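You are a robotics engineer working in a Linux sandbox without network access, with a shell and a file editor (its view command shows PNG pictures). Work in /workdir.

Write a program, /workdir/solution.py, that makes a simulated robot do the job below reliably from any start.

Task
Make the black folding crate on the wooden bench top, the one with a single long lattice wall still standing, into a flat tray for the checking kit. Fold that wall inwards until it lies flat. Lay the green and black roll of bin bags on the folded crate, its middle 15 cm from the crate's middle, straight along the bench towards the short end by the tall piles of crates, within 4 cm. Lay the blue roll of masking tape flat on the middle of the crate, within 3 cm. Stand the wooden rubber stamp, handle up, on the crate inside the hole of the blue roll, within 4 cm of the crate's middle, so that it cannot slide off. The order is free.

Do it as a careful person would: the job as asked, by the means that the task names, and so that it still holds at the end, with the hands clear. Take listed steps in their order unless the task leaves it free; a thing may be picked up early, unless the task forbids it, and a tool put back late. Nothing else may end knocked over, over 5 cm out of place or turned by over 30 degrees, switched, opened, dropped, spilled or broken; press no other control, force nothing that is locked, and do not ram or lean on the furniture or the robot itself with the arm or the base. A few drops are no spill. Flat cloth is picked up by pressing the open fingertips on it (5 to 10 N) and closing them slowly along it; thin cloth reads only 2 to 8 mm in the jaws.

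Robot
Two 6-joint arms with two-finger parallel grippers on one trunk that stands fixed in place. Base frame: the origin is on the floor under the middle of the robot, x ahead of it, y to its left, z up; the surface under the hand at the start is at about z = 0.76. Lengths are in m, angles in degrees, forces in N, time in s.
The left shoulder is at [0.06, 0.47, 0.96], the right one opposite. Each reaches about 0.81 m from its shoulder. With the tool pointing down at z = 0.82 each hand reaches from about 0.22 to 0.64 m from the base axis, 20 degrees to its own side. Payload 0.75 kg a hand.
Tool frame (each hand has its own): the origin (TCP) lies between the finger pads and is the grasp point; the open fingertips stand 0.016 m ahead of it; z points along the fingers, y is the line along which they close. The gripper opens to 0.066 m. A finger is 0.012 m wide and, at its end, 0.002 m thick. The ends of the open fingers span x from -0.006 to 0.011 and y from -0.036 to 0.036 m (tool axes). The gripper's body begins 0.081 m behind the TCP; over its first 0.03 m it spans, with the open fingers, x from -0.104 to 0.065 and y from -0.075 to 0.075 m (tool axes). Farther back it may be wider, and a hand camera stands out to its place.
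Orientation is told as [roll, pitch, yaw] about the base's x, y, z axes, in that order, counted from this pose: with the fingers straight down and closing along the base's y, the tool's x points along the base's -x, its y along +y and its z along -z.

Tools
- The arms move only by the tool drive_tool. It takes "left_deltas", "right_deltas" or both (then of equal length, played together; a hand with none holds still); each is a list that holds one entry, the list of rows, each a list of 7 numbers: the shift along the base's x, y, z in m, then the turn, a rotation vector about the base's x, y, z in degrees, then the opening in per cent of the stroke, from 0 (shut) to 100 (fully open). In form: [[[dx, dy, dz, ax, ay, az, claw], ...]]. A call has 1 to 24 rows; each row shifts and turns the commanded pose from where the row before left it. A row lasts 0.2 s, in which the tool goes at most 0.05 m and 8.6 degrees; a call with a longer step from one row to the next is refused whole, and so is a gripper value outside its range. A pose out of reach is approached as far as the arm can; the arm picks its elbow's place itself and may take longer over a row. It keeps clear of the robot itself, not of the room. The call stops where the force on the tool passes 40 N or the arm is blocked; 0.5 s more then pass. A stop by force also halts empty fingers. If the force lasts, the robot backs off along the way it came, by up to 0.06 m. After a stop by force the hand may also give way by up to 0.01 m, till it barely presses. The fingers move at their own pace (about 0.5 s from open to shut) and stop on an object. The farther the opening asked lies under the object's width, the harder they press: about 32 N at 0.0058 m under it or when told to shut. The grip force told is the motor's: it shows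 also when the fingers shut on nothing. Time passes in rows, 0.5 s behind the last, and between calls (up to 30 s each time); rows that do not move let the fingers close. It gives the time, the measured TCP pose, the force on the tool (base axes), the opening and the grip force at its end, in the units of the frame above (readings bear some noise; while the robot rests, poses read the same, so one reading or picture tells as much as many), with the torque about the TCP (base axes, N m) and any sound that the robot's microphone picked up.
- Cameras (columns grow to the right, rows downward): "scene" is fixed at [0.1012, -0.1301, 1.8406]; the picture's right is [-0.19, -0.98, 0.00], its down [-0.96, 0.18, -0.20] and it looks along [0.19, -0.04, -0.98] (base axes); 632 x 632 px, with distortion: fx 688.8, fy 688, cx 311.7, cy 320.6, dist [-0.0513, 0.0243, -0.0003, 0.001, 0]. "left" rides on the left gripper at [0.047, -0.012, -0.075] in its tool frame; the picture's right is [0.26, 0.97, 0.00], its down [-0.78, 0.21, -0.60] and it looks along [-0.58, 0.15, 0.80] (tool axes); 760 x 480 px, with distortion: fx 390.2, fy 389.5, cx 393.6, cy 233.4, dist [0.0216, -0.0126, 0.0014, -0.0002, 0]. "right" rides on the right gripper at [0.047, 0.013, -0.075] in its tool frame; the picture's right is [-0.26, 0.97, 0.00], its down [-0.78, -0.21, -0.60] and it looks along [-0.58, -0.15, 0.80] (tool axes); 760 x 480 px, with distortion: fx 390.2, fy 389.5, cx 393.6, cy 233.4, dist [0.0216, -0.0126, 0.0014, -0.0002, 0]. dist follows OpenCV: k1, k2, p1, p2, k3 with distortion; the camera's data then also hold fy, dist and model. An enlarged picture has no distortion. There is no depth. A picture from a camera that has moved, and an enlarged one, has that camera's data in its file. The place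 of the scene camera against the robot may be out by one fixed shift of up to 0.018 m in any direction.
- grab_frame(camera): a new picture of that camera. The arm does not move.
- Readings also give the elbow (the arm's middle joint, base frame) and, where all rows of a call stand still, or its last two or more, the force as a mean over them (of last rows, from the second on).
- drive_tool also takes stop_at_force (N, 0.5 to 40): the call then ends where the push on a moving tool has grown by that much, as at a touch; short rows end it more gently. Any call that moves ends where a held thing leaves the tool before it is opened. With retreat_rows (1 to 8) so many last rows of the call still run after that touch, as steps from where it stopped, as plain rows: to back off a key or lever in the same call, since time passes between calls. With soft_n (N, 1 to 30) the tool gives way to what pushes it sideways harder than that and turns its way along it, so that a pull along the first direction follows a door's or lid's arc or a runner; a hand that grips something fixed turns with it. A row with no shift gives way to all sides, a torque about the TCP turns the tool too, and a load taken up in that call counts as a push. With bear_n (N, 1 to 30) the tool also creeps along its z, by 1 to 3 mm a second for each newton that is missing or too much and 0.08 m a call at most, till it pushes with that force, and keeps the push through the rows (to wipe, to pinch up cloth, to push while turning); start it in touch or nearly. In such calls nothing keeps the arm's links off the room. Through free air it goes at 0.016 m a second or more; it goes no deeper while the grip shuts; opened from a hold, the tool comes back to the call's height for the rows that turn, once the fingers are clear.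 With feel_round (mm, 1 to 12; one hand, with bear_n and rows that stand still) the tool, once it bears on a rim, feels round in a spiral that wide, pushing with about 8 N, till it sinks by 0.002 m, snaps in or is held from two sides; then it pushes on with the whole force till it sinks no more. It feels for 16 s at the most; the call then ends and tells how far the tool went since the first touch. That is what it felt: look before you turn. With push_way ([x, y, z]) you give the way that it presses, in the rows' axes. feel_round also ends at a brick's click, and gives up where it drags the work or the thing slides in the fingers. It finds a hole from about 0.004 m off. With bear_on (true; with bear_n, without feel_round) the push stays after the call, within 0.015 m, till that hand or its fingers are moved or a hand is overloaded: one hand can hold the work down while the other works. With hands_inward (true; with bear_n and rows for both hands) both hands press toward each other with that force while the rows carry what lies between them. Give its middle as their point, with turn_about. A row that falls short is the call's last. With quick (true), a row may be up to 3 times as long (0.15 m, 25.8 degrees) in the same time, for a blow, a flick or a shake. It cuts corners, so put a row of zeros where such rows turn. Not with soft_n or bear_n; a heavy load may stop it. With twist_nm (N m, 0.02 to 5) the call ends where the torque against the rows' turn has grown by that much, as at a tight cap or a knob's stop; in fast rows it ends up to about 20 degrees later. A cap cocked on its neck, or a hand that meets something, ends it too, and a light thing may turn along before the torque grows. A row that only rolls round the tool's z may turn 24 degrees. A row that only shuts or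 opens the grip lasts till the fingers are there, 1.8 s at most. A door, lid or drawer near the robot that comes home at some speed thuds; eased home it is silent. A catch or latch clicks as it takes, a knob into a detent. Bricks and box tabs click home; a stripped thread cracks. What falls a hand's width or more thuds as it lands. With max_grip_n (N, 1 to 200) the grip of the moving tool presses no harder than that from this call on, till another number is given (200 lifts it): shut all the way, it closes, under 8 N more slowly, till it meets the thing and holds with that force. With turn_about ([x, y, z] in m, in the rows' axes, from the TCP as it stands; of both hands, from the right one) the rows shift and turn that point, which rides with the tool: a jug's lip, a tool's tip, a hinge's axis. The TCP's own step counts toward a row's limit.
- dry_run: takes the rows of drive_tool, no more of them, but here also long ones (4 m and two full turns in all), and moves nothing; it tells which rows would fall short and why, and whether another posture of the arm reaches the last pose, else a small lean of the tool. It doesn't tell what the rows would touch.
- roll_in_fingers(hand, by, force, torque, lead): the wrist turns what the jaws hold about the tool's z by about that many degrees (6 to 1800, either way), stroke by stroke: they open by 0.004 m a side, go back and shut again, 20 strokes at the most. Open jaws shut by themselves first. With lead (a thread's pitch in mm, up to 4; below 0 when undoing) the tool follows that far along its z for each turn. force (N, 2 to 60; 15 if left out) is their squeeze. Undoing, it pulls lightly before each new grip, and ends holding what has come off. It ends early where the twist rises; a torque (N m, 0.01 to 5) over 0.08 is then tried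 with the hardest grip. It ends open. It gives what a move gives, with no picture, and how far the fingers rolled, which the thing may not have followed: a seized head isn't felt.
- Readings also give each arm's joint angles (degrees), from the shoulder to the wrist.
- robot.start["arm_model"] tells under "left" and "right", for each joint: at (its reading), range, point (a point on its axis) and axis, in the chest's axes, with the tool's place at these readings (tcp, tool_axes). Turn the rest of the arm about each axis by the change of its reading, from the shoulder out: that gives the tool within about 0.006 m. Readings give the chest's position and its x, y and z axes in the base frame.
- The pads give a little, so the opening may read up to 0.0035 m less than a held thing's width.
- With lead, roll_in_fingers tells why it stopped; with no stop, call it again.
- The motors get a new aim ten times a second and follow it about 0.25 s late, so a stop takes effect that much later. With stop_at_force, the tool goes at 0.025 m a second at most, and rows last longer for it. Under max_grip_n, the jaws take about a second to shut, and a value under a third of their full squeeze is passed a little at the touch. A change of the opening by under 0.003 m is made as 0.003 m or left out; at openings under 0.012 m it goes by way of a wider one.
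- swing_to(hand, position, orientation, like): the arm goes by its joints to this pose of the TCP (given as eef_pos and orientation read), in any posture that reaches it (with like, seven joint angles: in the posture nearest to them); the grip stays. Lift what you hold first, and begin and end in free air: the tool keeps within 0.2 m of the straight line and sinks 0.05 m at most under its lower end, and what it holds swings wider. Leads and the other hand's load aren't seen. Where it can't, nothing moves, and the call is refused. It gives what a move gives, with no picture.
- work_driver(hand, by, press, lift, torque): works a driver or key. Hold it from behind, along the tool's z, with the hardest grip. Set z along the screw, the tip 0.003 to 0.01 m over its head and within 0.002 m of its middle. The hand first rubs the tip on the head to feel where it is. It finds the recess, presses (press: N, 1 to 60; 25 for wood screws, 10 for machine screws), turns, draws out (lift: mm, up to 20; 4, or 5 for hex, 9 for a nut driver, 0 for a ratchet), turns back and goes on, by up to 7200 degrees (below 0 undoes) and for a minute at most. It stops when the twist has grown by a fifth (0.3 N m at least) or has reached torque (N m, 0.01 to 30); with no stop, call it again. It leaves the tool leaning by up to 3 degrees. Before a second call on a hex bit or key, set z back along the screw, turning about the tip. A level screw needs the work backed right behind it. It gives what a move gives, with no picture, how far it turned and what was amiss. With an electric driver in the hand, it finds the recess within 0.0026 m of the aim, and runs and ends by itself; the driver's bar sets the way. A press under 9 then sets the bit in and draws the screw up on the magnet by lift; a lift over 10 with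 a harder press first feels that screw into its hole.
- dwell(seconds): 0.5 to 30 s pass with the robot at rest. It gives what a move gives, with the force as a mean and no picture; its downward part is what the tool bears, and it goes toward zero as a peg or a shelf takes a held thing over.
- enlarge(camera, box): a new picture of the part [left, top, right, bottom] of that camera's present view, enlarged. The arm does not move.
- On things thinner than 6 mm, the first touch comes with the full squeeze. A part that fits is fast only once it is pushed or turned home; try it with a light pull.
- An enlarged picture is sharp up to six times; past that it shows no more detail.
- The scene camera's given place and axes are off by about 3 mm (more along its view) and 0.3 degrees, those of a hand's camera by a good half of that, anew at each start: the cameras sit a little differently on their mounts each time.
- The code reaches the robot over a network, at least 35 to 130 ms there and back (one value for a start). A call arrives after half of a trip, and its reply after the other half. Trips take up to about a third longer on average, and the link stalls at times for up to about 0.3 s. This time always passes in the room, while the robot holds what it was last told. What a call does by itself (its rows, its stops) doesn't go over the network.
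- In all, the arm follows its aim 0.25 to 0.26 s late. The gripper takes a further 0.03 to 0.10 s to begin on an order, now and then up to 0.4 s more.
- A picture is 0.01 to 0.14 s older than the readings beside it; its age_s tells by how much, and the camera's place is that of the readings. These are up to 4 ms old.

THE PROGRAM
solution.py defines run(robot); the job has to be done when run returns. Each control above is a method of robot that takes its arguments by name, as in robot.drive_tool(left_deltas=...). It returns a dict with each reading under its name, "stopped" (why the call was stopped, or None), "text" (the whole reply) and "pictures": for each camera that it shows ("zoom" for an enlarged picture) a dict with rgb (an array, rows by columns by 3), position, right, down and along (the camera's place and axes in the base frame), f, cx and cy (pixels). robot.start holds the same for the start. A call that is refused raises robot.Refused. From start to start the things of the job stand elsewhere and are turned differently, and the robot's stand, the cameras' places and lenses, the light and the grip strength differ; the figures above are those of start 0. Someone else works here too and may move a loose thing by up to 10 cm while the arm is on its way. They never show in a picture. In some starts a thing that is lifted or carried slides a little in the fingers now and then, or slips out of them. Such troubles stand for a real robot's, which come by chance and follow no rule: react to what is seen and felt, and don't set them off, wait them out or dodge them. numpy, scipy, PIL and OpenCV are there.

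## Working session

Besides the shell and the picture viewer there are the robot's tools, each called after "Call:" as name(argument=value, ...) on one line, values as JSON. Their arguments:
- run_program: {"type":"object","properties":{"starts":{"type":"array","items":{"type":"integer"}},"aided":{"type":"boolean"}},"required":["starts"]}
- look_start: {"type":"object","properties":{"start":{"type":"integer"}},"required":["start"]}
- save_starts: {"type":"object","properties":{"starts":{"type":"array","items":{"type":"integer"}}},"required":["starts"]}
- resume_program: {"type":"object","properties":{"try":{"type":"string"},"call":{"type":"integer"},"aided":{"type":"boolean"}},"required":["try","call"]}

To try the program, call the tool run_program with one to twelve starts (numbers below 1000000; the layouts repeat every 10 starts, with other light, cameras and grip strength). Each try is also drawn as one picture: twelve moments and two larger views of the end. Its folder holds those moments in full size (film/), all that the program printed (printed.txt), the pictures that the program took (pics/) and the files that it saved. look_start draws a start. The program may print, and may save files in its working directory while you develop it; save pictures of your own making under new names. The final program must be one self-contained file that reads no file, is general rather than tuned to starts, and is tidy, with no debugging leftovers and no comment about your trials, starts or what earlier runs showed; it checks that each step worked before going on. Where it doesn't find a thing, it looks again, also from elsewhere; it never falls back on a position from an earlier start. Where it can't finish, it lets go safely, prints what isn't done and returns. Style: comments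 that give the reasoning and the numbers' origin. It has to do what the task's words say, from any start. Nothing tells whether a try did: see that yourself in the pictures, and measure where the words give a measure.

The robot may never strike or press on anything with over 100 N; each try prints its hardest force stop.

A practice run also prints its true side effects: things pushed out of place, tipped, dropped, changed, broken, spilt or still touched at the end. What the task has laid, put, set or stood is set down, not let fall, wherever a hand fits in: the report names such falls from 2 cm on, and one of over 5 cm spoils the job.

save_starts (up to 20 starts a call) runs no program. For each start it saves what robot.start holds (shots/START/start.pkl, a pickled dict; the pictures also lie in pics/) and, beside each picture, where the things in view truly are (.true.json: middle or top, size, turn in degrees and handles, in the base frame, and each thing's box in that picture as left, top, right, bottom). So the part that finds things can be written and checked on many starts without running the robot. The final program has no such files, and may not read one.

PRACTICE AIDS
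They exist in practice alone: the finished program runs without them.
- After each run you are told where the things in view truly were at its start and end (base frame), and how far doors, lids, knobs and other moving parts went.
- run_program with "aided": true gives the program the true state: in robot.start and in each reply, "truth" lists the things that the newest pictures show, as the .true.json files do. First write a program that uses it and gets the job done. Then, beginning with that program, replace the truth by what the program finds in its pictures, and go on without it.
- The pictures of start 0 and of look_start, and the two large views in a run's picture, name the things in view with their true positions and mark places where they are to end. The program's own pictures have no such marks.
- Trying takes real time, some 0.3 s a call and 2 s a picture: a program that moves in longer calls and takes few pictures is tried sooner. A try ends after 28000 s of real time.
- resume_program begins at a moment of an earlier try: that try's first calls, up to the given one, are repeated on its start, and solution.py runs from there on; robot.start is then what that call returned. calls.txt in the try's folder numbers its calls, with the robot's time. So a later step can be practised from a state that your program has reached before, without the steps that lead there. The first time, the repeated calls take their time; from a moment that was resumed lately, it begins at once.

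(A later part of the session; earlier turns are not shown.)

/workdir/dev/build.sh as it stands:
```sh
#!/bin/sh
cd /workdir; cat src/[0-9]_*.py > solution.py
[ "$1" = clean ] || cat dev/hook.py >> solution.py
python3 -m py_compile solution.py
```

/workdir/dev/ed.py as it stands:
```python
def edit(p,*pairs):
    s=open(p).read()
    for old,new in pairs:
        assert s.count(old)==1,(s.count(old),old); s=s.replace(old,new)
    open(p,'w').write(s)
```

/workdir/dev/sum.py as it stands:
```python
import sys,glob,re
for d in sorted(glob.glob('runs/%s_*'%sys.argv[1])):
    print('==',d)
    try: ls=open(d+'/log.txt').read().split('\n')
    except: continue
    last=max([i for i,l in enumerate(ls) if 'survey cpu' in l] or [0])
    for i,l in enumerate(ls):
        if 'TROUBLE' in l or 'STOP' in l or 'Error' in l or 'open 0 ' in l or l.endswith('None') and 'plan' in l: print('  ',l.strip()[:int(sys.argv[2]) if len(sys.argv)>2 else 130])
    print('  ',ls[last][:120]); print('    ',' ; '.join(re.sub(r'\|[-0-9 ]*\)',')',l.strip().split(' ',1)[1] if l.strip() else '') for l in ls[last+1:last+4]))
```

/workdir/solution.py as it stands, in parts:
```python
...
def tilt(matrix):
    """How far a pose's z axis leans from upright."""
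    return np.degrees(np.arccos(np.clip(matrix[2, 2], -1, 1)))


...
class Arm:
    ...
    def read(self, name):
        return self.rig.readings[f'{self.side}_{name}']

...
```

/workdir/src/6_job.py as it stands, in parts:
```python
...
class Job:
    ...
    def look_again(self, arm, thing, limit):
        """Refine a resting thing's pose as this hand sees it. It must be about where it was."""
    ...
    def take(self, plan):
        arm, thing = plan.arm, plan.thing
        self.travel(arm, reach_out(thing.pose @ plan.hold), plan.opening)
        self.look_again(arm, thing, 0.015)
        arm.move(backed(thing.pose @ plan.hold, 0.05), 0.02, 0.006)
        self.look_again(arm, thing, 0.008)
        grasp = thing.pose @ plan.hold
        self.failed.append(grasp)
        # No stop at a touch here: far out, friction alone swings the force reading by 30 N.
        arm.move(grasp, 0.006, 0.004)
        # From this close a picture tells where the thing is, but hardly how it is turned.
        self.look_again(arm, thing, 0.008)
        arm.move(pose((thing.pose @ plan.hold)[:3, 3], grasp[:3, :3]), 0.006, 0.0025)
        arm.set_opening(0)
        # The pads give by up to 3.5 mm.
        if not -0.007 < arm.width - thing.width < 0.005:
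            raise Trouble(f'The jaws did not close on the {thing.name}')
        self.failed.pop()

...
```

Call:
run_program(starts=[105,102], aided=true)

```text
start 105: the program ran to its end; ended at 308 s after 199 calls; force stops 0; side effects: none; picture: runs/031_start105/film.png
truly, at the start (base frame, m): side flap middle [0.2, -0.1, 0.858], turned to 90.0 degrees (shut 0.0, open 90.0); roll of bin bags middle [0.505, -0.281, 0.829], turned 0.0 degrees; folding crate middle [0.385, -0.1, 0.782], turned -90.0 degrees; masking tape middle [0.49, 0.05, 0.814], turned -90.0 degrees; rubber stamp middle [0.505, -0.1, 0.841], turned -90.0 degrees; release bar middle [0.385, 0.042, 0.779], slid to -0.0 (shut 0.0, open 0.007); end flap middle [0.385, 0.104, 0.777], turned to -0.0 degrees (shut 0.0, open 90.0); end flap middle [0.385, -0.303, 0.777], turned to -0.0 degrees (shut 0.0, open 90.0); release bar middle [0.385, -0.242, 0.779], slid to -0.0 (shut 0.0, open 0.007); side flap middle [0.49, -0.1, 0.794], turned to -0.0 degrees (shut 0.0, open 90.0); red tape scrap middle [0.512, 0.221, 0.764], its own corners [[0.54, 0.249, 0.775], [0.476, 0.204, 0.76], [0.485, 0.191, 0.76], [0.546, 0.242, 0.762]], 96% lying open; clamshell lid middle [0.73, 0.111, 1.026], turned to 180.0 degrees (shut 0.0, open 180.0); clamshell lid middle [0.73, 0.111, 1.031], turned to 180.0 degrees (shut 0.0, open 180.0); clamshell lid middle [0.73, 0.111, 1.02], turned to 180.0 degrees (shut 0.0, open 180.0); clamshell lid middle [0.73, 0.111, 1.037], turned to 180.0 degrees (shut 0.0, open 180.0); clamshell lid middle [0.73, 0.111, 1.043], turned to 180.0 degrees (shut 0.0, open 180.0)
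truly, at the end (base frame, m): side flap middle [0.281, -0.1, 0.794], turned to -0.0 degrees (shut 0.0, open 90.0); roll of bin bags middle [0.391, -0.249, 0.829], turned 0.0 degrees; folding crate middle [0.386, -0.1, 0.782], turned -90.0 degrees; masking tape middle [0.388, -0.104, 0.814], turned -109.0 degrees; rubber stamp middle [0.388, -0.102, 0.807], turned -87.0 degrees; marker pen middle [0.35, 0.55, 0.769], turned 0.0 degrees; end flap middle [0.386, -0.303, 0.777], turned to -0.0 degrees (shut 0.0, open 90.0); spent backing paper middle [0.525, 0.379, 0.772], its own corners [[0.491, 0.487, 0.76], [0.461, 0.36, 0.801], [0.538, 0.348, 0.805], [0.569, 0.49, 0.761]], 52% lying open
truly, parts that move: side flap turns from 0 (shut) to 90 (open) degrees: 90 at the start, 90 to 90 on the way, 90 at the end; release bar slides from 0 (shut) to 7 (open) mm: -0 at the start, -0 to -0 on the way, -0 at the end; end flap turns from 0 (shut) to 90 (open) degrees: -0 at the start, -0 to -0 on the way, -0 at the end; end flap turns from 0 (shut) to 90 (open) degrees: -0 at the start, -0 to -0 on the way, -0 at the end; side flap turns from 0 (shut) to 90 (open) degrees: -0 at the start, -0 to -0 on the way, -0 at the end; clamshell lid turns from 0 (shut) to 180 (open) degrees: 180 at the start, 180 to 180 on the way, 180 at the end; clamshell lid turns from 0 (shut) to 180 (open) degrees: 180 at the start, 180 to 180 on the way, 180 at the end; clamshell lid turns from 0 (shut) to 180 (open) degrees: 180 at the start, 180 to 180 on the way, 180 at the end
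The wall lies flat and the kit is in place.

start 102: the program ran to its end; ended at 236 s after 153 calls; force stops 0; side effects: none; picture: runs/031_start102/film.png
truly, at the start (base frame, m): side flap middle [0.206, -0.18, 0.858], turned to 90.0 degrees (shut 0.0, open 90.0); roll of bin bags middle [0.511, -0.361, 0.829], turned 0.0 degrees; folding crate middle [0.391, -0.18, 0.782], turned -90.0 degrees; masking tape middle [0.496, -0.03, 0.814], turned -90.0 degrees; rubber stamp middle [0.511, -0.18, 0.841], turned -90.0 degrees; release bar middle [0.391, -0.038, 0.779], slid to -0.0 (shut 0.0, open 0.007); end flap middle [0.391, 0.023, 0.777], turned to -0.0 degrees (shut 0.0, open 90.0); release bar middle [0.392, -0.322, 0.779], slid to -0.0 (shut 0.0, open 0.007); end flap middle [0.392, -0.384, 0.777], turned to -0.0 degrees (shut 0.0, open 90.0); side flap middle [0.496, -0.18, 0.794], turned to -0.0 degrees (shut 0.0, open 90.0); red tape scrap middle [0.512, 0.172, 0.765], its own corners [[0.539, 0.2, 0.774], [0.476, 0.154, 0.76], [0.485, 0.141, 0.76], [0.546, 0.193, 0.761]], 97% lying open; clamshell lid middle [0.73, 0.06, 1.026], turned to 180.0 degrees (shut 0.0, open 180.0); clamshell lid middle [0.73, 0.06, 1.031], turned to 180.0 degrees (shut 0.0, open 180.0); clamshell lid middle [0.73, 0.06, 1.02], turned to 180.0 degrees (shut 0.0, open 180.0); clamshell lid middle [0.73, 0.06, 1.037], turned to 180.0 degrees (shut 0.0, open 180.0); clamshell lid middle [0.73, 0.06, 1.043], turned to 180.0 degrees (shut 0.0, open 180.0)
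truly, at the end (base frame, m): side flap middle [0.286, -0.18, 0.794], turned to -0.0 degrees (shut 0.0, open 90.0); roll of bin bags middle [0.399, -0.328, 0.829], turned -1.0 degrees; folding crate middle [0.391, -0.18, 0.782], turned -90.0 degrees; masking tape middle [0.388, -0.185, 0.814], turned -103.0 degrees; rubber stamp middle [0.392, -0.182, 0.807], turned -88.0 degrees; end flap middle [0.392, -0.383, 0.777], turned to -0.0 degrees (shut 0.0, open 90.0); release bar middle [0.392, -0.322, 0.779], slid to -0.0 (shut 0.0, open 0.007)
truly, parts that move: side flap turns from 0 (shut) to 90 (open) degrees: 90 at the start, -0 to 90 on the way, -0 at the end; release bar slides from 0 (shut) to 7 (open) mm: -0 at the start, -0 to -0 on the way, -0 at the end; end flap turns from 0 (shut) to 90 (open) degrees: -0 at the start, -0 to -0 on the way, -0 at the end; end flap turns from 0 (shut) to 90 (open) degrees: -0 at the start, -0 to -0 on the way, -0 at the end; side flap turns from 0 (shut) to 90 (open) degrees: -0 at the start, -0 to -0 on the way, -0 at the end; clamshell lid turns from 0 (shut) to 180 (open) degrees: 180 at the start, 180 to 180 on the way, 180 at the end; clamshell lid turns from 0 (shut) to 180 (open) degrees: 180 at the start, 180 to 180 on the way, 180 at the end; clamshell lid turns from 0 (shut) to 180 (open) degrees: 180 at the start, 180 to 180 on the way, 180 at the end
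The wall lies flat and the kit is in place.
```

```bash
cd /workdir && python3 dev/sum.py 031
```

```text
== runs/031_start102
   #152 t=227 survey cpu 9 crate (391 -171 766|-0 0 -0) wall_up False moved [0. 0. 0.] -0.0
     of bin bags (8 -148 68) 0.01 true(8 -148 69|yaw -1 tilt 2) OK ; stamp (0 -3 47) 0.00 true(1 -2 47|yaw -88 tilt 0) OK ; tape (-4 -5 55) 0.00 true(-3 -5 54|yaw -103 tilt 0) OK
== runs/031_start105
   plan cpu 0.0 masking tape None
   plan cpu 0.3 masking tape ('right', 'take', '(52 2 139|9 -43 23)', 'd 0.412', 'goal', '(-105 120 55|0 0 0)', 'put', '(-79 83 66|11
   plan cpu 1.4 masking tape ('right', 'take', '(-74 86 85|5 -13 43)', 'd 0.480', 'goal', '(1 -2 55|0 0 -15)', 'put', '(23 -42 82|3 -
   plan cpu 0.8 masking tape ('right', 'take', '(-40 45 106|5 -14 37)', 'd 0.465', 'goal', '(1 -2 55|0 0 -15)', 'put', '(21 -42 86|4 
   #198 t=298 survey cpu 9 crate (397 -102 759|-0 -0 0) wall_up False moved [1. 0. 0.] -0.0
     of bin bags (5 -149 68) 0.00 true(5 -149 69|yaw 0 tilt 2) OK ; stamp (2 -3 47) 0.01 true(2 -2 47|yaw -87 tilt 0) OK ; tape (1 -4 55) 0.00 true(2 -4 54|yaw -109 tilt 0) OK
```

View /workdir/runs/031_start105/film.png

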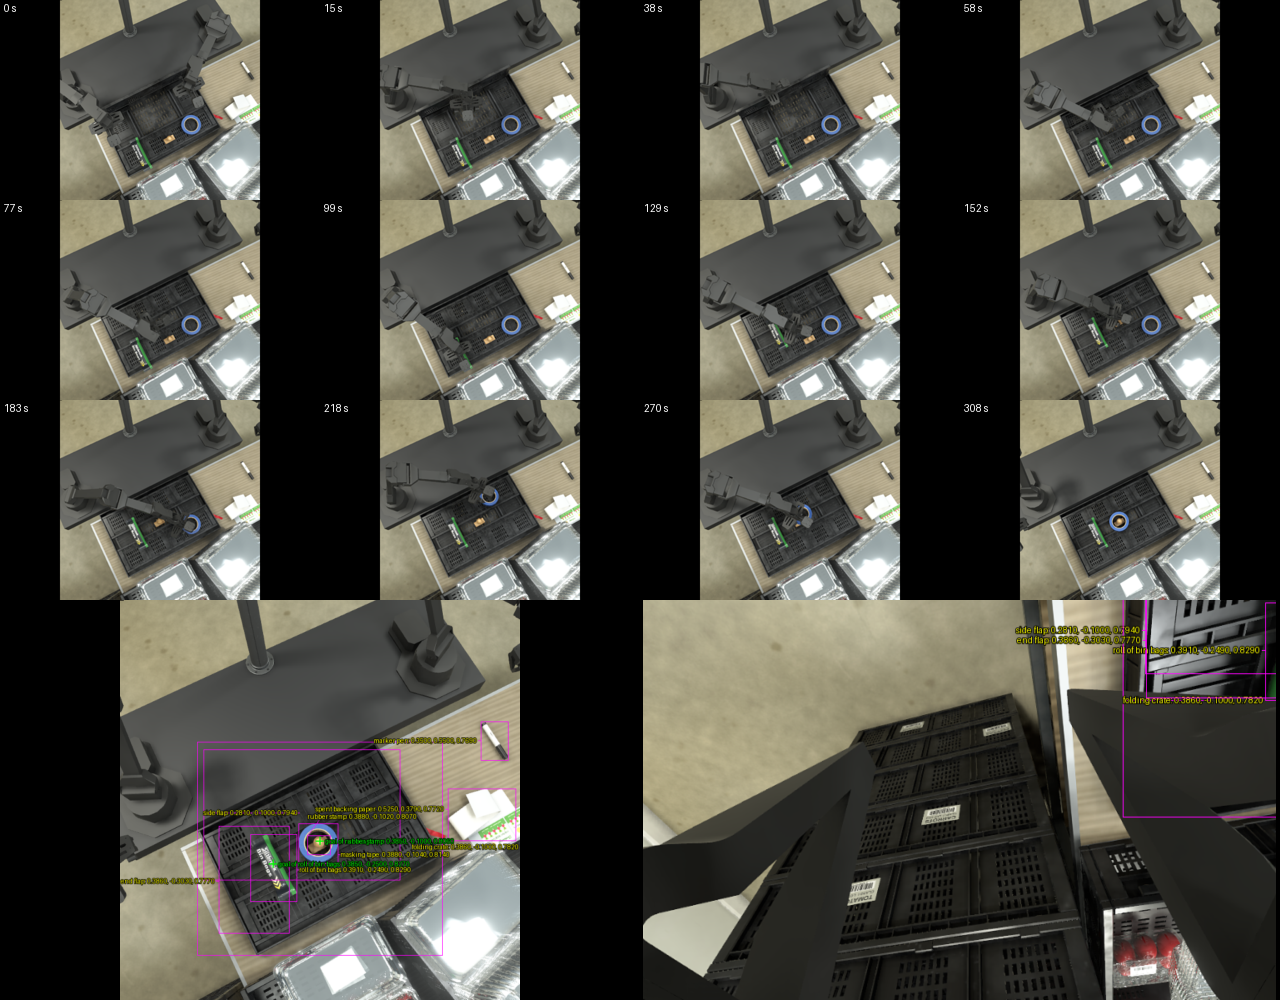

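```bash
cd /workdir && grep -v "^    #" runs/031_start105/log.txt | cut -c1-260 | tail -42
```

```text
#16 t=26 survey cpu 2 crate (396 -102 759|-0 -0 -0) wall_up True moved [0. 0. 0.] 90.0
    roll of bin bags (119 -181 68|0 -0 -0) 0.00 true(120 -181 69|yaw 0 tilt 2) 
    rubber stamp (119 0 81|-0 -0 -0) 0.00 true(120 0 81|yaw -90 tilt 0) 
    masking tape (104 150 55|-0 -0 -1) 0.00 true(105 150 54|yaw -90 tilt 0) 
  #40 fold done
#43 t=81 survey cpu 2 crate (397 -102 759|-0 -0 0) wall_up False moved [1. 0. 0.] -0.0
    roll of bin bags (119 -181 68|0 0 -0) 0.00 true(120 -181 69|yaw 0 tilt 2) 
    rubber stamp (120 -0 81|-0 -0 0) 0.00 true(120 0 81|yaw -90 tilt 0) 
    masking tape (104 151 55|-0 0 0) 0.00 true(105 150 54|yaw -90 tilt 0) 
  plan cpu 0.3 roll of bin bags ('right', 'take', '(119 -181 68|-0 -10 -0)', 'd 0.459', 'goal', '(0 -150 68|0 0 0)', 'put', '(0 -150 68|0 -10 0)', 'open 66 66', ['(119 -181 85|0 0 -0)', '(0 -150 85|0 0 0)'])
  #59 take done
  #74 set_down done
#77 t=121 survey cpu 3 crate (397 -102 759|-0 -0 0) wall_up False moved [1. 0. 0.] -0.0
    roll of bin bags (6 -149 68|-0 -0 0) 0.00 true(5 -149 69|yaw 0 tilt 2) OK
    rubber stamp (120 -0 81|-0 -0 -0) 0.00 true(120 0 81|yaw -90 tilt 0) 
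    masking tape (104 151 55|-0 -0 -0) 0.00 true(105 150 54|yaw -90 tilt 0) 
  plan cpu 0.3 rubber stamp ('right', 'take', '(120 -0 100|9 -23 44)', 'd 0.506', 'goal', '(0 0 47|0 0 0)', 'put', '(0 0 66|9 -23 44)', 'open 58 52', ['(120 -0 99|-0 -0 -0)', '(0 0 99|0 0 0)', '(0 0 87|0 0 0)'])
  #87 take done
  #104 set_down done
#107 t=162 survey cpu 3 crate (397 -102 759|-0 -0 0) wall_up False moved [1. 0. 0.] -0.0
    roll of bin bags (6 -149 68|-0 -0 0) 0.00 true(5 -149 69|yaw 0 tilt 2) OK
    rubber stamp (1 -2 47|-0 -0 4) 0.00 true(2 -1 47|yaw -87 tilt 0) OK
    masking tape (104 151 55|-0 -0 -2) 0.00 true(105 150 54|yaw -90 tilt 0) 
  plan cpu 2.8 masking tape ('right', 'take', '(127 109 64|10 -41 27)', 'd 0.534', 'goal', '(1 -2 55|0 0 -15)', 'put', '(13 -47 64|5 -42 14)', 'open 44 38', ['(104 151 75|-0 -0 -2)', '(70 100 75|-0 -0 -6)', '(70 100 123|-0 -0 -6)', '(1 -2 123|0 0 -15)', '(1 -2
  #116 take done
  plan cpu 0.0 masking tape None
  plan cpu 0.3 masking tape ('right', 'take', '(52 2 139|9 -43 23)', 'd 0.412', 'goal', '(-105 120 55|0 0 0)', 'put', '(-79 83 66|11 -33 35)', 'open 0 38', ['(35 45 127|4 -8 -11)', '(-105 120 127|0 0 0)', '(-105 120 94|0 0 0)'])
  #147 set_down done
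#150 t=223 survey cpu 3 crate (397 -102 759|-0 -0 0) wall_up False moved [1. 0. 0.] -0.0
    roll of bin bags (6 -149 68|-0 -0 0) 0.00 true(5 -149 69|yaw 0 tilt 2) OK
    rubber stamp (1 -2 47|-0 -0 3) 0.00 true(2 -2 47|yaw -87 tilt 0) OK
    masking tape (-105 119 55|0 -0 2) 0.00 true(-104 119 54|yaw -86 tilt 0) 
  plan cpu 9.6 masking tape ('right', 'take', '(-71 86 64|6 -13 46)', 'd 0.477', 'goal', '(1 -2 55|0 0 -15)', 'put', '(25 -43 64|4 -14 30)', 'open 44 28', ['(-105 119 75|0 -0 2)', '(-67 76 75|0 -0 -4)', '(-67 76 123|0 -0 -4)', '(1 -2 123|0 0 -15)', '(1 -2 94|0
  #159 take done
  plan cpu 1.4 masking tape ('right', 'take', '(-74 86 85|5 -13 43)', 'd 0.480', 'goal', '(1 -2 55|0 0 -15)', 'put', '(23 -42 82|3 -14 27)', 'open 0 38', ['(-106 118 73|-0 0 2)', '(-68 75 73|-0 0 -4)', '(-68 75 123|-0 0 -4)', '(1 -2 123|0 0 -15)', '(1 -2 94|0 
  plan cpu 0.8 masking tape ('right', 'take', '(-40 45 106|5 -14 37)', 'd 0.465', 'goal', '(1 -2 55|0 0 -15)', 'put', '(21 -42 86|4 -14 26)', 'open 0 38', ['(-67 81 78|0 -1 -4)', '(-60 72 78|0 -0 -5)', '(-60 72 122|0 -0 -5)', '(1 -2 122|0 0 -15)', '(1 -2 94|0 
  #192 set_down done
  #198 slots (-49 -47 174|0 -0 41) [37, 56, 61, 69, 53] [0.7 0.8 1.  0.9 0.8] [ 0.4  0.7 -0.3 -2.9 -0.8  0.8] [4.8 2.8 6. ]
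#198 t=298 survey cpu 9 crate (397 -102 759|-0 -0 0) wall_up False moved [1. 0. 0.] -0.0
    roll of bin bags (5 -149 68|-0 -0 0) 0.00 true(5 -149 69|yaw 0 tilt 2) OK
    rubber stamp (2 -3 47|0 0 -179) 0.01 true(2 -2 47|yaw -87 tilt 0) OK
    masking tape (1 -4 55|0 -0 -1) 0.00 true(2 -4 54|yaw -109 tilt 0) OK
```

Call:
resume_program(try="021_start102", call=162, aided=true)

```text
start 102: the program ran to its end; ended at 901 s after 328 calls; force stops 0; side effects: none; picture: runs/032_start102/film.png
truly, at the start (base frame, m): side flap middle [0.206, -0.18, 0.858], turned to 90.0 degrees (shut 0.0, open 90.0); roll of bin bags middle [0.511, -0.361, 0.829], turned 0.0 degrees; folding crate middle [0.391, -0.18, 0.782], turned -90.0 degrees; masking tape middle [0.496, -0.03, 0.814], turned -90.0 degrees; rubber stamp middle [0.511, -0.18, 0.841], turned -90.0 degrees; release bar middle [0.391, -0.038, 0.779], slid to -0.0 (shut 0.0, open 0.007); end flap middle [0.391, 0.023, 0.777], turned to -0.0 degrees (shut 0.0, open 90.0); release bar middle [0.392, -0.322, 0.779], slid to -0.0 (shut 0.0, open 0.007); end flap middle [0.392, -0.384, 0.777], turned to -0.0 degrees (shut 0.0, open 90.0); side flap middle [0.496, -0.18, 0.794], turned to -0.0 degrees (shut 0.0, open 90.0); red tape scrap middle [0.512, 0.172, 0.765], its own corners [[0.539, 0.2, 0.774], [0.476, 0.154, 0.76], [0.485, 0.141, 0.76], [0.546, 0.193, 0.761]], 97% lying open; clamshell lid middle [0.73, 0.06, 1.026], turned to 180.0 degrees (shut 0.0, open 180.0); clamshell lid middle [0.73, 0.06, 1.031], turned to 180.0 degrees (shut 0.0, open 180.0); clamshell lid middle [0.73, 0.06, 1.02], turned to 180.0 degrees (shut 0.0, open 180.0); clamshell lid middle [0.73, 0.06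, 1.037], turned to 180.0 degrees (shut 0.0, open 180.0); clamshell lid middle [0.73, 0.06, 1.043], turned to 180.0 degrees (shut 0.0, open 180.0)
truly, at the end (base frame, m): side flap middle [0.274, -0.188, 0.794], turned to -0.0 degrees (shut 0.0, open 90.0); roll of bin bags middle [0.388, -0.338, 0.829], turned 1.0 degrees; folding crate middle [0.379, -0.186, 0.782], turned -89.0 degrees; masking tape middle [0.385, -0.183, 0.814], turned -101.0 degrees; rubber stamp middle [0.383, -0.184, 0.807], turned 89.0 degrees; marker pen middle [0.35, 0.5, 0.769], turned 0.0 degrees; scrap tub middle [0.3, 0.815, 0.825], turned -88.0 degrees; end flap middle [0.383, -0.39, 0.777], turned to -0.0 degrees (shut 0.0, open 90.0)
truly, parts that move: side flap turns from 0 (shut) to 90 (open) degrees: 90 at the start, -0 to 90 on the way, -0 at the end; release bar slides from 0 (shut) to 7 (open) mm: -0 at the start, -0 to -0 on the way, -0 at the end; end flap turns from 0 (shut) to 90 (open) degrees: -0 at the start, -0 to -0 on the way, -0 at the end; end flap turns from 0 (shut) to 90 (open) degrees: -0 at the start, -0 to -0 on the way, -0 at the end; side flap turns from 0 (shut) to 90 (open) degrees: -0 at the start, -0 to -0 on the way, -0 at the end; clamshell lid turns from 0 (shut) to 180 (open) degrees: 180 at the start, 180 to 180 on the way, 180 at the end; clamshell lid turns from 0 (shut) to 180 (open) degrees: 180 at the start, 180 to 180 on the way, 180 at the end; clamshell lid turns from 0 (shut) to 180 (open) degrees: 180 at the start, 180 to 180 on the way, 180 at the end
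The rubber stamp is not where it was.
The rubber stamp is not where it was.
The rubber stamp is not where it was.
The rubber stamp is not where it was.
The rubber stamp is not where it was.
The rubber stamp is not where it was.
The rubber stamp is not where it was.
The rubber stamp is not where it was.
The wall lies flat and the kit is in place.
```

```bash
cd /workdir; cut -c1-200 runs/032_start102/log.txt | grep -v "bin bags" | head -150
```

```text
#2 t=224 survey cpu 6 crate (391 -170 765|-0 0 -0) wall_up False moved [0. 0. 0.] -0.0
    rubber stamp (-1 82 51|-70 10 10) 0.00 true(-1 85 40|yaw -89 tilt 89) 
    masking tape (-3 -8 55|-0 -0 0) 0.02 true(-1 -8 66|yaw -104 tilt 16) 
  #5 slots (-9 8 242|2 4 -42) [85] [0.6] [-0.9 -0.4 -0.4  5.  -0.4  1.1] [-0.2  0.9  0.4]
  #8 slots (-149 53 240|-0 -0 0) [85, 129] [0.9 0.7] [-1.8 -1.1  0.3  4.7 -0.2  0.2] [-2.6 11.2 -1.2]
  #11 slots (-49 49 290|0 0 40) [85, 129, 100] [1.  0.7 0.8] [-2.  -1.2  1.8  4.7 -1.7 -0. ] [-3.3 12.7  5.8]
  #13 slots (-145 -48 244|0 1 80) [85, 129, 100, 109] [1.5 0.8 1.  0.8] [-1.5  0.2  0.2  4.7 -1.4  0.6] [-3.9  5.9  7.5]
  #19 slots (-50 -49 169|-0 0 40) [85, 129, 100, 109, 52] [1.6 0.7 0.9 0.8 1.1] [-1.5  0.3  0.1  4.7 -1.5  0.6] [-4.1  5.2  8.1]
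#19 t=261 survey cpu 14 crate (391 -170 765|-0 0 -0) wall_up False moved [0. 0. 0.] -0.0
    rubber stamp (-3 85 42|-13 -120 -125) 0.02 true(-1 85 40|yaw -89 tilt 89) 
    masking tape (-2 -8 66|17 0 -0) 0.00 true(-1 -8 66|yaw -104 tilt 16) 
  plan cpu 0.1 rubber stamp None
  plan cpu 4.6 masking tape ('right', 'take', '(-35 22 83|16 -7 45)', 'd 0.402', 'goal', '(-105 160 55|0 0 30)', 'put', '(-150 172 63|0 0 75)', 'open 44 38', ['(-2 -8 101|17 0 -0)', '(-25 30 101|13 0 
    #22 rest (-3 -8 66|17 0 1) 0.00 true(-1 -8 66|yaw -104 tilt 16)
    #25 rest (-3 -8 66|17 0 1) 0.00 true(-1 -8 66|yaw -104 tilt 16)
    #29 rest (-4 -8 66|16 0 3) 0.00 true(-1 -8 66|yaw -104 tilt 16)
  #30 take done
    #31 rest (-9 -12 66|16 -0 4) 0.00 true(-6 -12 66|yaw -111 tilt 15)
    #31 hand (-9 -12 66|16 -1 4) 0.00 true(-6 -12 66|yaw -111 tilt 15)
    #34 hand (-3 -10 101|16 -0 -1) 0.00 true(0 -11 100|yaw -116 tilt 15)
    #37 hand (-25 31 103|13 -0 7) 0.00 true(-22 30 103|yaw -108 tilt 12)
    #41 hand (-26 29 116|13 0 7) 0.00 true(-23 29 116|yaw -108 tilt 11)
    #44 hand (-61 90 118|7 -0 18) 0.00 true(-57 90 118|yaw -97 tilt 6)
    #46 hand (-105 158 115|-0 0 30) 0.00 true(-102 159 115|yaw -85 tilt 2)
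    #51 hand (-105 159 94|-0 0 30) 0.00 true(-101 159 95|yaw -85 tilt 1)
    #52 ABOVE (-101 161 94|0 0 30) 0.00 true(-101 160 95|yaw -85 tilt 1)
  #63 set_down done
  #70 slots (3 3 177|0 -1 80) [85, 129, 100, 109, 52, 54] [1.7 0.7 0.9 1.  1.2 1.1] [-1.6 -0.1  0.1  4.8 -1.1  0.5] [-3.2  6.4  5.4]
#70 t=339 survey cpu 16 crate (391 -170 765|-0 0 -0) wall_up False moved [0. 0. 0.] -0.0
    rubber stamp (1 66 37|12 127 119) 0.16 true(3 70 31|yaw 81 tilt 107) 
    masking tape (-106 161 55|0 0 1) 0.00 true(-105 160 54|yaw -85 tilt 0) 
  plan cpu 0.1 rubber stamp None
  plan cpu 0.6 rubber stamp None
  plan cpu 1.4 rubber stamp ('right', 'take', '(-3 38 63|-2 4 80)', 'd 0.484', 'goal', '(105 0 65|62 -107 -78)', 'put', '(123 -11 97|-24 6 148)', 'open 44 52', ['(1 66 77|12 127 119)', '(7 62 77|7 129
    #72 rest (-1 57 39|10 123 122) 0.39 true(3 70 31|yaw 81 tilt 107)
  #72 TROUBLE in take The rubber stamp is not where it was
  #73 back_off done
  #80 slots (1 3 175|-0 -1 80) [85, 129, 100, 109, 52, 54, 56] [1.8 0.7 0.9 1.  1.3 1.  0.8] [-1.7 -0.2  0.1  4.8 -1.   0.4] [-3.2  6.5  4.8]
#80 t=372 survey cpu 16 crate (391 -170 765|-0 0 -0) wall_up False moved [0. 0. 0.] -0.0
    rubber stamp (2 67 36|12 128 117) 0.14 true(3 70 31|yaw 81 tilt 107) 
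    masking tape (-106 161 55|0 0 2) 0.00 true(-105 160 54|yaw -85 tilt 0) 
  plan cpu 0.0 rubber stamp None
  plan cpu 0.5 rubber stamp None
  plan cpu 1.5 rubber stamp ('right', 'take', '(-3 39 62|-3 5 80)', 'd 0.488', 'goal', '(105 0 65|62 -107 -78)', 'put', '(123 -11 97|-24 6 148)', 'open 44 52', ['(2 67 66|12 128 117)', '(7 63 66|7 130
    #82 rest (-0 58 38|9 125 121) 0.38 true(3 70 31|yaw 81 tilt 107)
  #82 TROUBLE in take The rubber stamp is not where it was
  #83 back_off done
  #90 slots (3 2 176|-0 -1 80) [85, 129, 100, 109, 52, 54, 56, 56] [1.8 0.7 0.9 1.  1.3 0.9 0.7 0.6] [-1.7 -0.2  0.1  4.8 -1.   0.4] [-3.1  6.5  4.7]
#90 t=404 survey cpu 18 crate (391 -170 765|-0 0 -0) wall_up False moved [0. 0. 0.] -0.0
    rubber stamp (2 66 36|12 128 118) 0.16 true(3 70 31|yaw 81 tilt 107) 
    masking tape (-106 161 55|0 0 -0) 0.00 true(-105 160 54|yaw -85 tilt 0) 
  plan cpu 0.1 rubber stamp None
  plan cpu 0.7 rubber stamp None
  plan cpu 2.0 rubber stamp ('right', 'take', '(-2 38 62|-3 5 81)', 'd 0.489', 'goal', '(105 0 65|62 -107 -78)', 'put', '(123 -11 97|-24 6 148)', 'open 44 52', ['(2 66 66|12 128 118)', '(8 62 66|7 131
    #92 rest (-0 57 39|10 123 122) 0.38 true(3 70 31|yaw 81 tilt 107)
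  #92 TROUBLE in take The rubber stamp is not where it was
  #93 back_off done
  #99 slots (5 3 175|0 -1 80) [85, 129, 100, 109, 52, 54, 56, 56, 52] [1.9 0.7 0.8 1.  1.3 0.9 0.7 0.6 0.7] [-1.7 -0.2  0.1  4.8 -1.   0.4] [-3.1  6.5  4.3]
#99 t=441 survey cpu 18 crate (391 -170 765|-0 0 -0) wall_up False moved [0. 0. 0.] -0.0
    rubber stamp (2 65 37|11 126 120) 0.18 true(3 70 31|yaw 81 tilt 107) 
    masking tape (-106 161 55|0 0 1) 0.00 true(-105 160 54|yaw -85 tilt 0) 
  plan cpu 0.1 rubber stamp None
  plan cpu 0.6 rubber stamp None
  plan cpu 2.0 rubber stamp ('right', 'take', '(-3 37 63|-1 3 81)', 'd 0.482', 'goal', '(105 0 65|62 -107 -78)', 'put', '(123 -11 97|-24 6 148)', 'open 44 52', ['(2 65 67|11 126 120)', '(7 62 67|7 129
    #101 rest (-0 56 39|9 122 124) 0.32 true(3 70 31|yaw 81 tilt 107)
  #101 TROUBLE in take The rubber stamp is not where it was
  #102 back_off done
#105 t=465 survey cpu 7 crate (391 -170 765|-0 0 -0) wall_up False moved [0. 0. 0.] -0.0
    rubber stamp (3 70 43|-29 -101 -145) 0.00 true(3 70 31|yaw 81 tilt 107) 
    masking tape (-106 161 55|-0 0 1) 0.00 true(-105 160 54|yaw -85 tilt 0) 
  #108 slots (-5 -2 235|-1 -0 -39) [89] [0.6] [-0.8 -0.4 -0.4  4.9 -0.4  1.1] [-0.7  1.   0.1]
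  #111 slots (-98 51 239|0 0 0) [89, 100] [0.7 0.7] [-1.5 -1.5  0.6  4.7 -0.3  0.4] [-0.4  9.7 -3.2]
  #113 slots (4 -147 248|3 1 60) [89, 100, 111] [1.  0.9 0.6] [-1.3 -0.3 -0.5  4.8 -0.4  0.7] [-2.  4.  1.]
  #116 slots (-153 -200 242|0 0 81) [89, 100, 111, 143] [1.  1.  0.8 1. ] [-1.6 -0.  -0.4  4.9 -0.7  0.3] [-3.6  5.2  3.7]
  #121 slots (2 5 173|0 -1 80) [89, 100, 111, 143, 53] [1.1 0.9 0.8 1.  0.6] [-1.7 -0.1 -1.   4.9 -0.   0.2] [-3.9  5.2 -0.2]
#121 t=506 survey cpu 16 crate (391 -170 765|-0 0 -0) wall_up False moved [0. 0. 0.] -0.0
    rubber stamp (2 65 37|11 127 119) 0.18 true(3 70 31|yaw 81 tilt 107) 
    masking tape (-106 161 55|0 0 1) 0.00 true(-105 160 54|yaw -85 tilt 0) 
  plan cpu 0.1 rubber stamp None
  plan cpu 0.4 rubber stamp None
  plan cpu 1.3 rubber stamp ('right', 'take', '(-2 38 63|-2 4 81)', 'd 0.487', 'goal', '(105 0 65|62 -107 -78)', 'put', '(123 -11 97|-24 6 148)', 'open 44 52', ['(2 65 66|11 127 119)', '(8 62 66|6 130
    #123 rest (0 56 39|9 123 123) 0.36 true(3 70 31|yaw 81 tilt 107)
  #123 TROUBLE in take The rubber stamp is not where it was
  #124 back_off done
  #132 slots (-0 -1 167|-0 0 80) [89, 100, 111, 143, 53, 54] [1.2 0.9 0.8 1.  0.6 0.6] [-1.7 -0.1 -1.   4.9  0.   0.2] [-3.9  5.2 -0.4]
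#132 t=539 survey cpu 18 crate (391 -170 765|-0 0 -0) wall_up False moved [0. 0. 0.] -0.0
    rubber stamp (2 66 36|12 128 117) 0.16 true(3 70 31|yaw 81 tilt 107) 
    masking tape (-105 161 55|0 0 1) 0.00 true(-105 160 54|yaw -85 tilt 0) 
  plan cpu 0.1 rubber stamp None
  plan cpu 0.7 rubber stamp None
  plan cpu 2.0 rubber stamp ('right', 'take', '(-2 39 62|-3 5 80)', 'd 0.492', 'goal', '(105 0 65|62 -107 -78)', 'put', '(123 -11 97|-24 6 148)', 'open 44 52', ['(2 66 76|12 128 117)', '(7 63 76|7 131
    #134 rest (1 59 38|8 125 122) 0.27 true(3 70 31|yaw 81 tilt 107)
    #136 rest (1 59 40|7 122 125) 0.27 true(3 70 31|yaw 81 tilt 107)
    #139 rest (-1 44 41|13 116 124) 0.39 true(3 70 31|yaw 81 tilt 107)
  #139 TROUBLE in take The rubber stamp is not where it was
  #140 back_off done
  #146 slots (2 4 174|0 -1 80) [89, 100, 111, 143, 53, 54, 54] [1.2 0.9 0.8 1.  0.6 0.6 0.5] [-1.7 -0.1 -1.   4.9 -0.   0.2] [-3.9  5.1 -0.3]
#146 t=580 survey cpu 14 crate (391 -170 765|-0 0 -0) wall_up False moved [0. 0. 0.] -0.0
    rubber stamp (2 66 36|12 127 119) 0.16 true(3 70 31|yaw 81 tilt 107) 
    masking tape (-105 161 55|0 0 -0) 0.00 true(-105 160 54|yaw -85 tilt 0) 
  plan cpu 0.1 rubber stamp None
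  plan cpu 0.5 rubber stamp None
  plan cpu 1.3 rubber stamp ('right', 'take', '(3 84 43|-10 -11 81)', 'd 0.480', 'goal', '(105 0 65|62 -107 -78)', 'put', '(87 8 67|-21 -15 151)', 'open 44 52', ['(2 66 80|12 127 119)', '(13 58 80|3 1
    #148 rest (2 65 38|8 128 121) 0.17 true(3 70 31|yaw 81 tilt 107)
    #151 rest (2 71 35|7 133 116) 0.09 true(3 70 31|yaw 81 tilt 107)
    #157 rest (1 71 33|8 136 111) 0.05 true(3 70 31|yaw 81 tilt 107)
  #164 take done
    #165 rest (0 69 32|8 140 108) 0.06 true(1 70 32|yaw 56 tilt 109)
    #165 hand (0 69 32|8 140 108) 0.05 true(1 70 32|yaw 56 tilt 109)
    #169 hand (2 67 81|12 129 118) 0.20 true(14 72 82|yaw 40 tilt 103)
  plan cpu 0.2 rubber stamp ('right', 'take', '(3 85 87|-6 -16 81)', 'd 0.468', 'goal', '(105 0 65|62 -107 -78)', 'put', '(84 11 66|-2 -20 153)', 'open 0 52', ['(-0 62 84|15 134 110)', '(105 0 84|62 -
    #170 hand (-0 62 85|15 135 109) 0.07 true(14 73 83|yaw 40 tilt 103)
    #174 hand (61 27 88|34 -126 -97) 0.06 true(72 37 86|yaw 92 tilt 107)
    #176 hand (100 0 82|61 -107 -77) 0.04 true(108 8 80|yaw 122 tilt 109)
  #182 set_down done
  #189 slots (50 -50 168|5 -15 40) [89, 100, 111, 143, 53, 54, 54, 35] [1.2 0.9 0.9 1.  0.6 0.7 0.5 1. ] [-1.8 -0.2 -0.2  4.9 -0.7  0.2] [-3.7  5.7  3.1]
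#189 t=651 survey cpu 15 crate (379 -177 765|-0 0 1) wall_up False moved [-12.  -7.   0.] -0.0
    rubber stamp (115 4 66|57 -105 -79) 0.06 true(114 5 65|yaw 148 tilt 107) 
    masking tape (-105 161 55|0 -0 3) 0.00 true(-104 161 54|yaw -84 tilt 0) 
  plan cpu 2.0 rubber stamp ('right', 'take', '(93 17 66|-18 -55 -27)', 'd 0.481', 'goal', '(0 0 47|0 0 0)', 'put', '(0 6 71|-37 37 84)', 'open 58 52', ['(115 4 89|57 -105 -79)', '(93 3 89|46 -86 -64)
    #192 rest (113 6 66|54 -108 -82) 0.00 true(114 5 65|yaw 148 tilt 107)
    #194 rest (114 7 66|55 -108 -82) 0.00 true(114 5 65|yaw 148 tilt 107)
    #197 rest (107 12 67|53 -107 -83) 0.06 true(114 5 65|yaw 148 tilt 107)
  #197 TROUBLE in take The rubber stamp is not where it was
  #198 back_off done
  #204 slots (50 1 195|-1 0 0) [89, 100, 111, 143, 53, 54, 54, 35] [1.2 0.9 0.9 1.  0.6 0.7 0.5 1. ] [-1.8 -0.2 -0.2  4.9 -0.7  0.2] [-3.7  5.7  3.1]
#204 t=689 survey cpu 14 crate (379 -177 765|-0 0 1) wall_up False moved [-12.  -7.   0.] -0.0
    rubber stamp (115 5 68|-91 -52 44) 0.03 true(114 5 65|yaw 148 tilt 107) 
    masking tape (-105 161 55|0 0 -0) 0.00 true(-104 161 54|yaw -84 tilt 0) 
  plan cpu 1.6 rubber stamp ('right', 'take', '(98 14 64|-15 -52 -27)', 'd 0.475', 'goal', '(0 0 47|0 0 180)', 'put', '(0 0 66|-37 37 84)', 'open 58 52', ['(115 5 91|-91 -52 44)', '(93 4 91|-84 -48 74
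    #207 rest (110 9 67|-93 -49 40) 0.00 true(114 5 65|yaw 148 tilt 107)
    #209 rest (112 8 66|-94 -49 40) 0.00 true(114 5 65|yaw 148 tilt 107)
    #211 rest (105 14 68|-93 -48 40) 0.04 true(114 5 65|yaw 148 tilt 107)
  #211 TROUBLE in take The rubber stamp is not where it was
  #212 back_off done
#215 t=715 survey cpu 6 crate (379 -177 765|-0 0 1) wall_up False moved [-12.  -7.   0.] -0.0
    rubber stamp (115 5 68|57 -100 -84) 0.01 true(114 5 65|yaw 148 tilt 107) 
    masking tape (-105 161 55|0 -0 -0) 0.00 true(-104 161 54|yaw -84 tilt 0) 
  #219 slots (-1 1 237|-0 -0 -40) [89] [0.6] [-0.9 -0.4 -0.4  4.9 -0.4  1. ] [-0.2  1.1  0.4]
  #222 slots (-99 52 239|-0 0 0) [89, 104] [0.8 0.7] [-1.5 -1.4  0.4  4.8 -0.2  0.4] [-0.7  9.1 -2.6]
  #225 slots (1 -53 245|0 0 60) [89, 104, 91] [1.  0.8 0.6] [-1.3 -0.4 -0.7  4.9 -0.1  0.8] [-1.1  4.4 -0.8]
  #228 slots (-151 -199 242|0 0 80) [89, 104, 91, 142] [1.  0.8 0.7 0.9] [-1.6 -0.1 -0.1  5.  -0.8  0.4] [-2.7  5.2  4.4]
  #232 slots (47 -5 195|-0 0 -1) [89, 104, 91, 142] [1.  0.8 0.7 0.9] [-1.6 -0.1 -0.1  5.  -0.8  0.4] [-2.7  5.2  4.4]
#232 t=754 survey cpu 16 crate (379 -177 765|-0 0 1) wall_up False moved [-12.  -7.   0.] -0.0
    rubber stamp (115 6 68|-91 -52 44) 0.05 true(114 5 65|yaw 148 tilt 107) 
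    masking tape (-105 161 55|0 -0 1) 0.00 true(-104 161 54|yaw -84 tilt 0) 
  plan cpu 2.6 rubber stamp ('right', 'take', '(98 15 64|-14 -52 -27)', 'd 0.474', 'goal', '(0 0 47|0 0 180)', 'put', '(0 0 66|-37 37 84)', 'open 58 52', ['(115 6 91|-91 -52 44)', '(93 5 91|-83 -48 74
    #234 rest (110 9 66|-93 -49 40) 0.00 true(114 5 65|yaw 148 tilt 107)
    #236 rest (112 8 66|-94 -50 40) 0.00 true(114 5 65|yaw 148 tilt 107)
    #238 rest (109 11 67|-94 -49 40) 0.06 true(114 5 65|yaw 148 tilt 107)
```

```bash
cd /workdir && python3 - <<'EOF'
exec(open('dev/ed.py').read())
edit('src/6_job.py',
("""        # From this close a picture tells where the thing is, but hardly how it is turned.
        self.look_again(arm, thing, 0.008)
""", """        # From this close a picture hardly tells how a thing is turned, or how far off a fallen one is.
        if tilt(thing.pose) < 30:
            self.look_again(arm, thing, 0.008)
"""))
EOF
sh dev/build.sh clean; awk 'length>115{print FILENAME": "FNR": "length}' solution.py; python3 -m pyflakes solution.py 2>&1 | head; grep -n -i -E "trial|start [0-9]|runs?\b|debug|truth|TODO|pickle|open\(" solution.py | head -20
python3 - <<'EOF'
import ast,re
s=open('/workdir/solution.py').read(); t=ast.parse(s)
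names=[n.name for n in ast.walk(t) if isinstance(n,(ast.FunctionDef,ast.ClassDef))]
names+=[x.id for n in t.body if isinstance(n,ast.Assign) for tt in n.targets for x in ast.walk(tt) if isinstance(x,ast.Name)]
print([n for n in set(names) if len(re.findall(r'\b%s\b'%n,s))<2])
EOF
cp solution.py dev/solution_033.py
```

```text
python3.13: No module named pyflakes
97:# Its long walls do not meet when they lie flat: a gap runs between them, down
931:        # The shortest turn may run a joint to its end; by way of an untwisted wrist it does not.
1474:def run(robot):
[]
```

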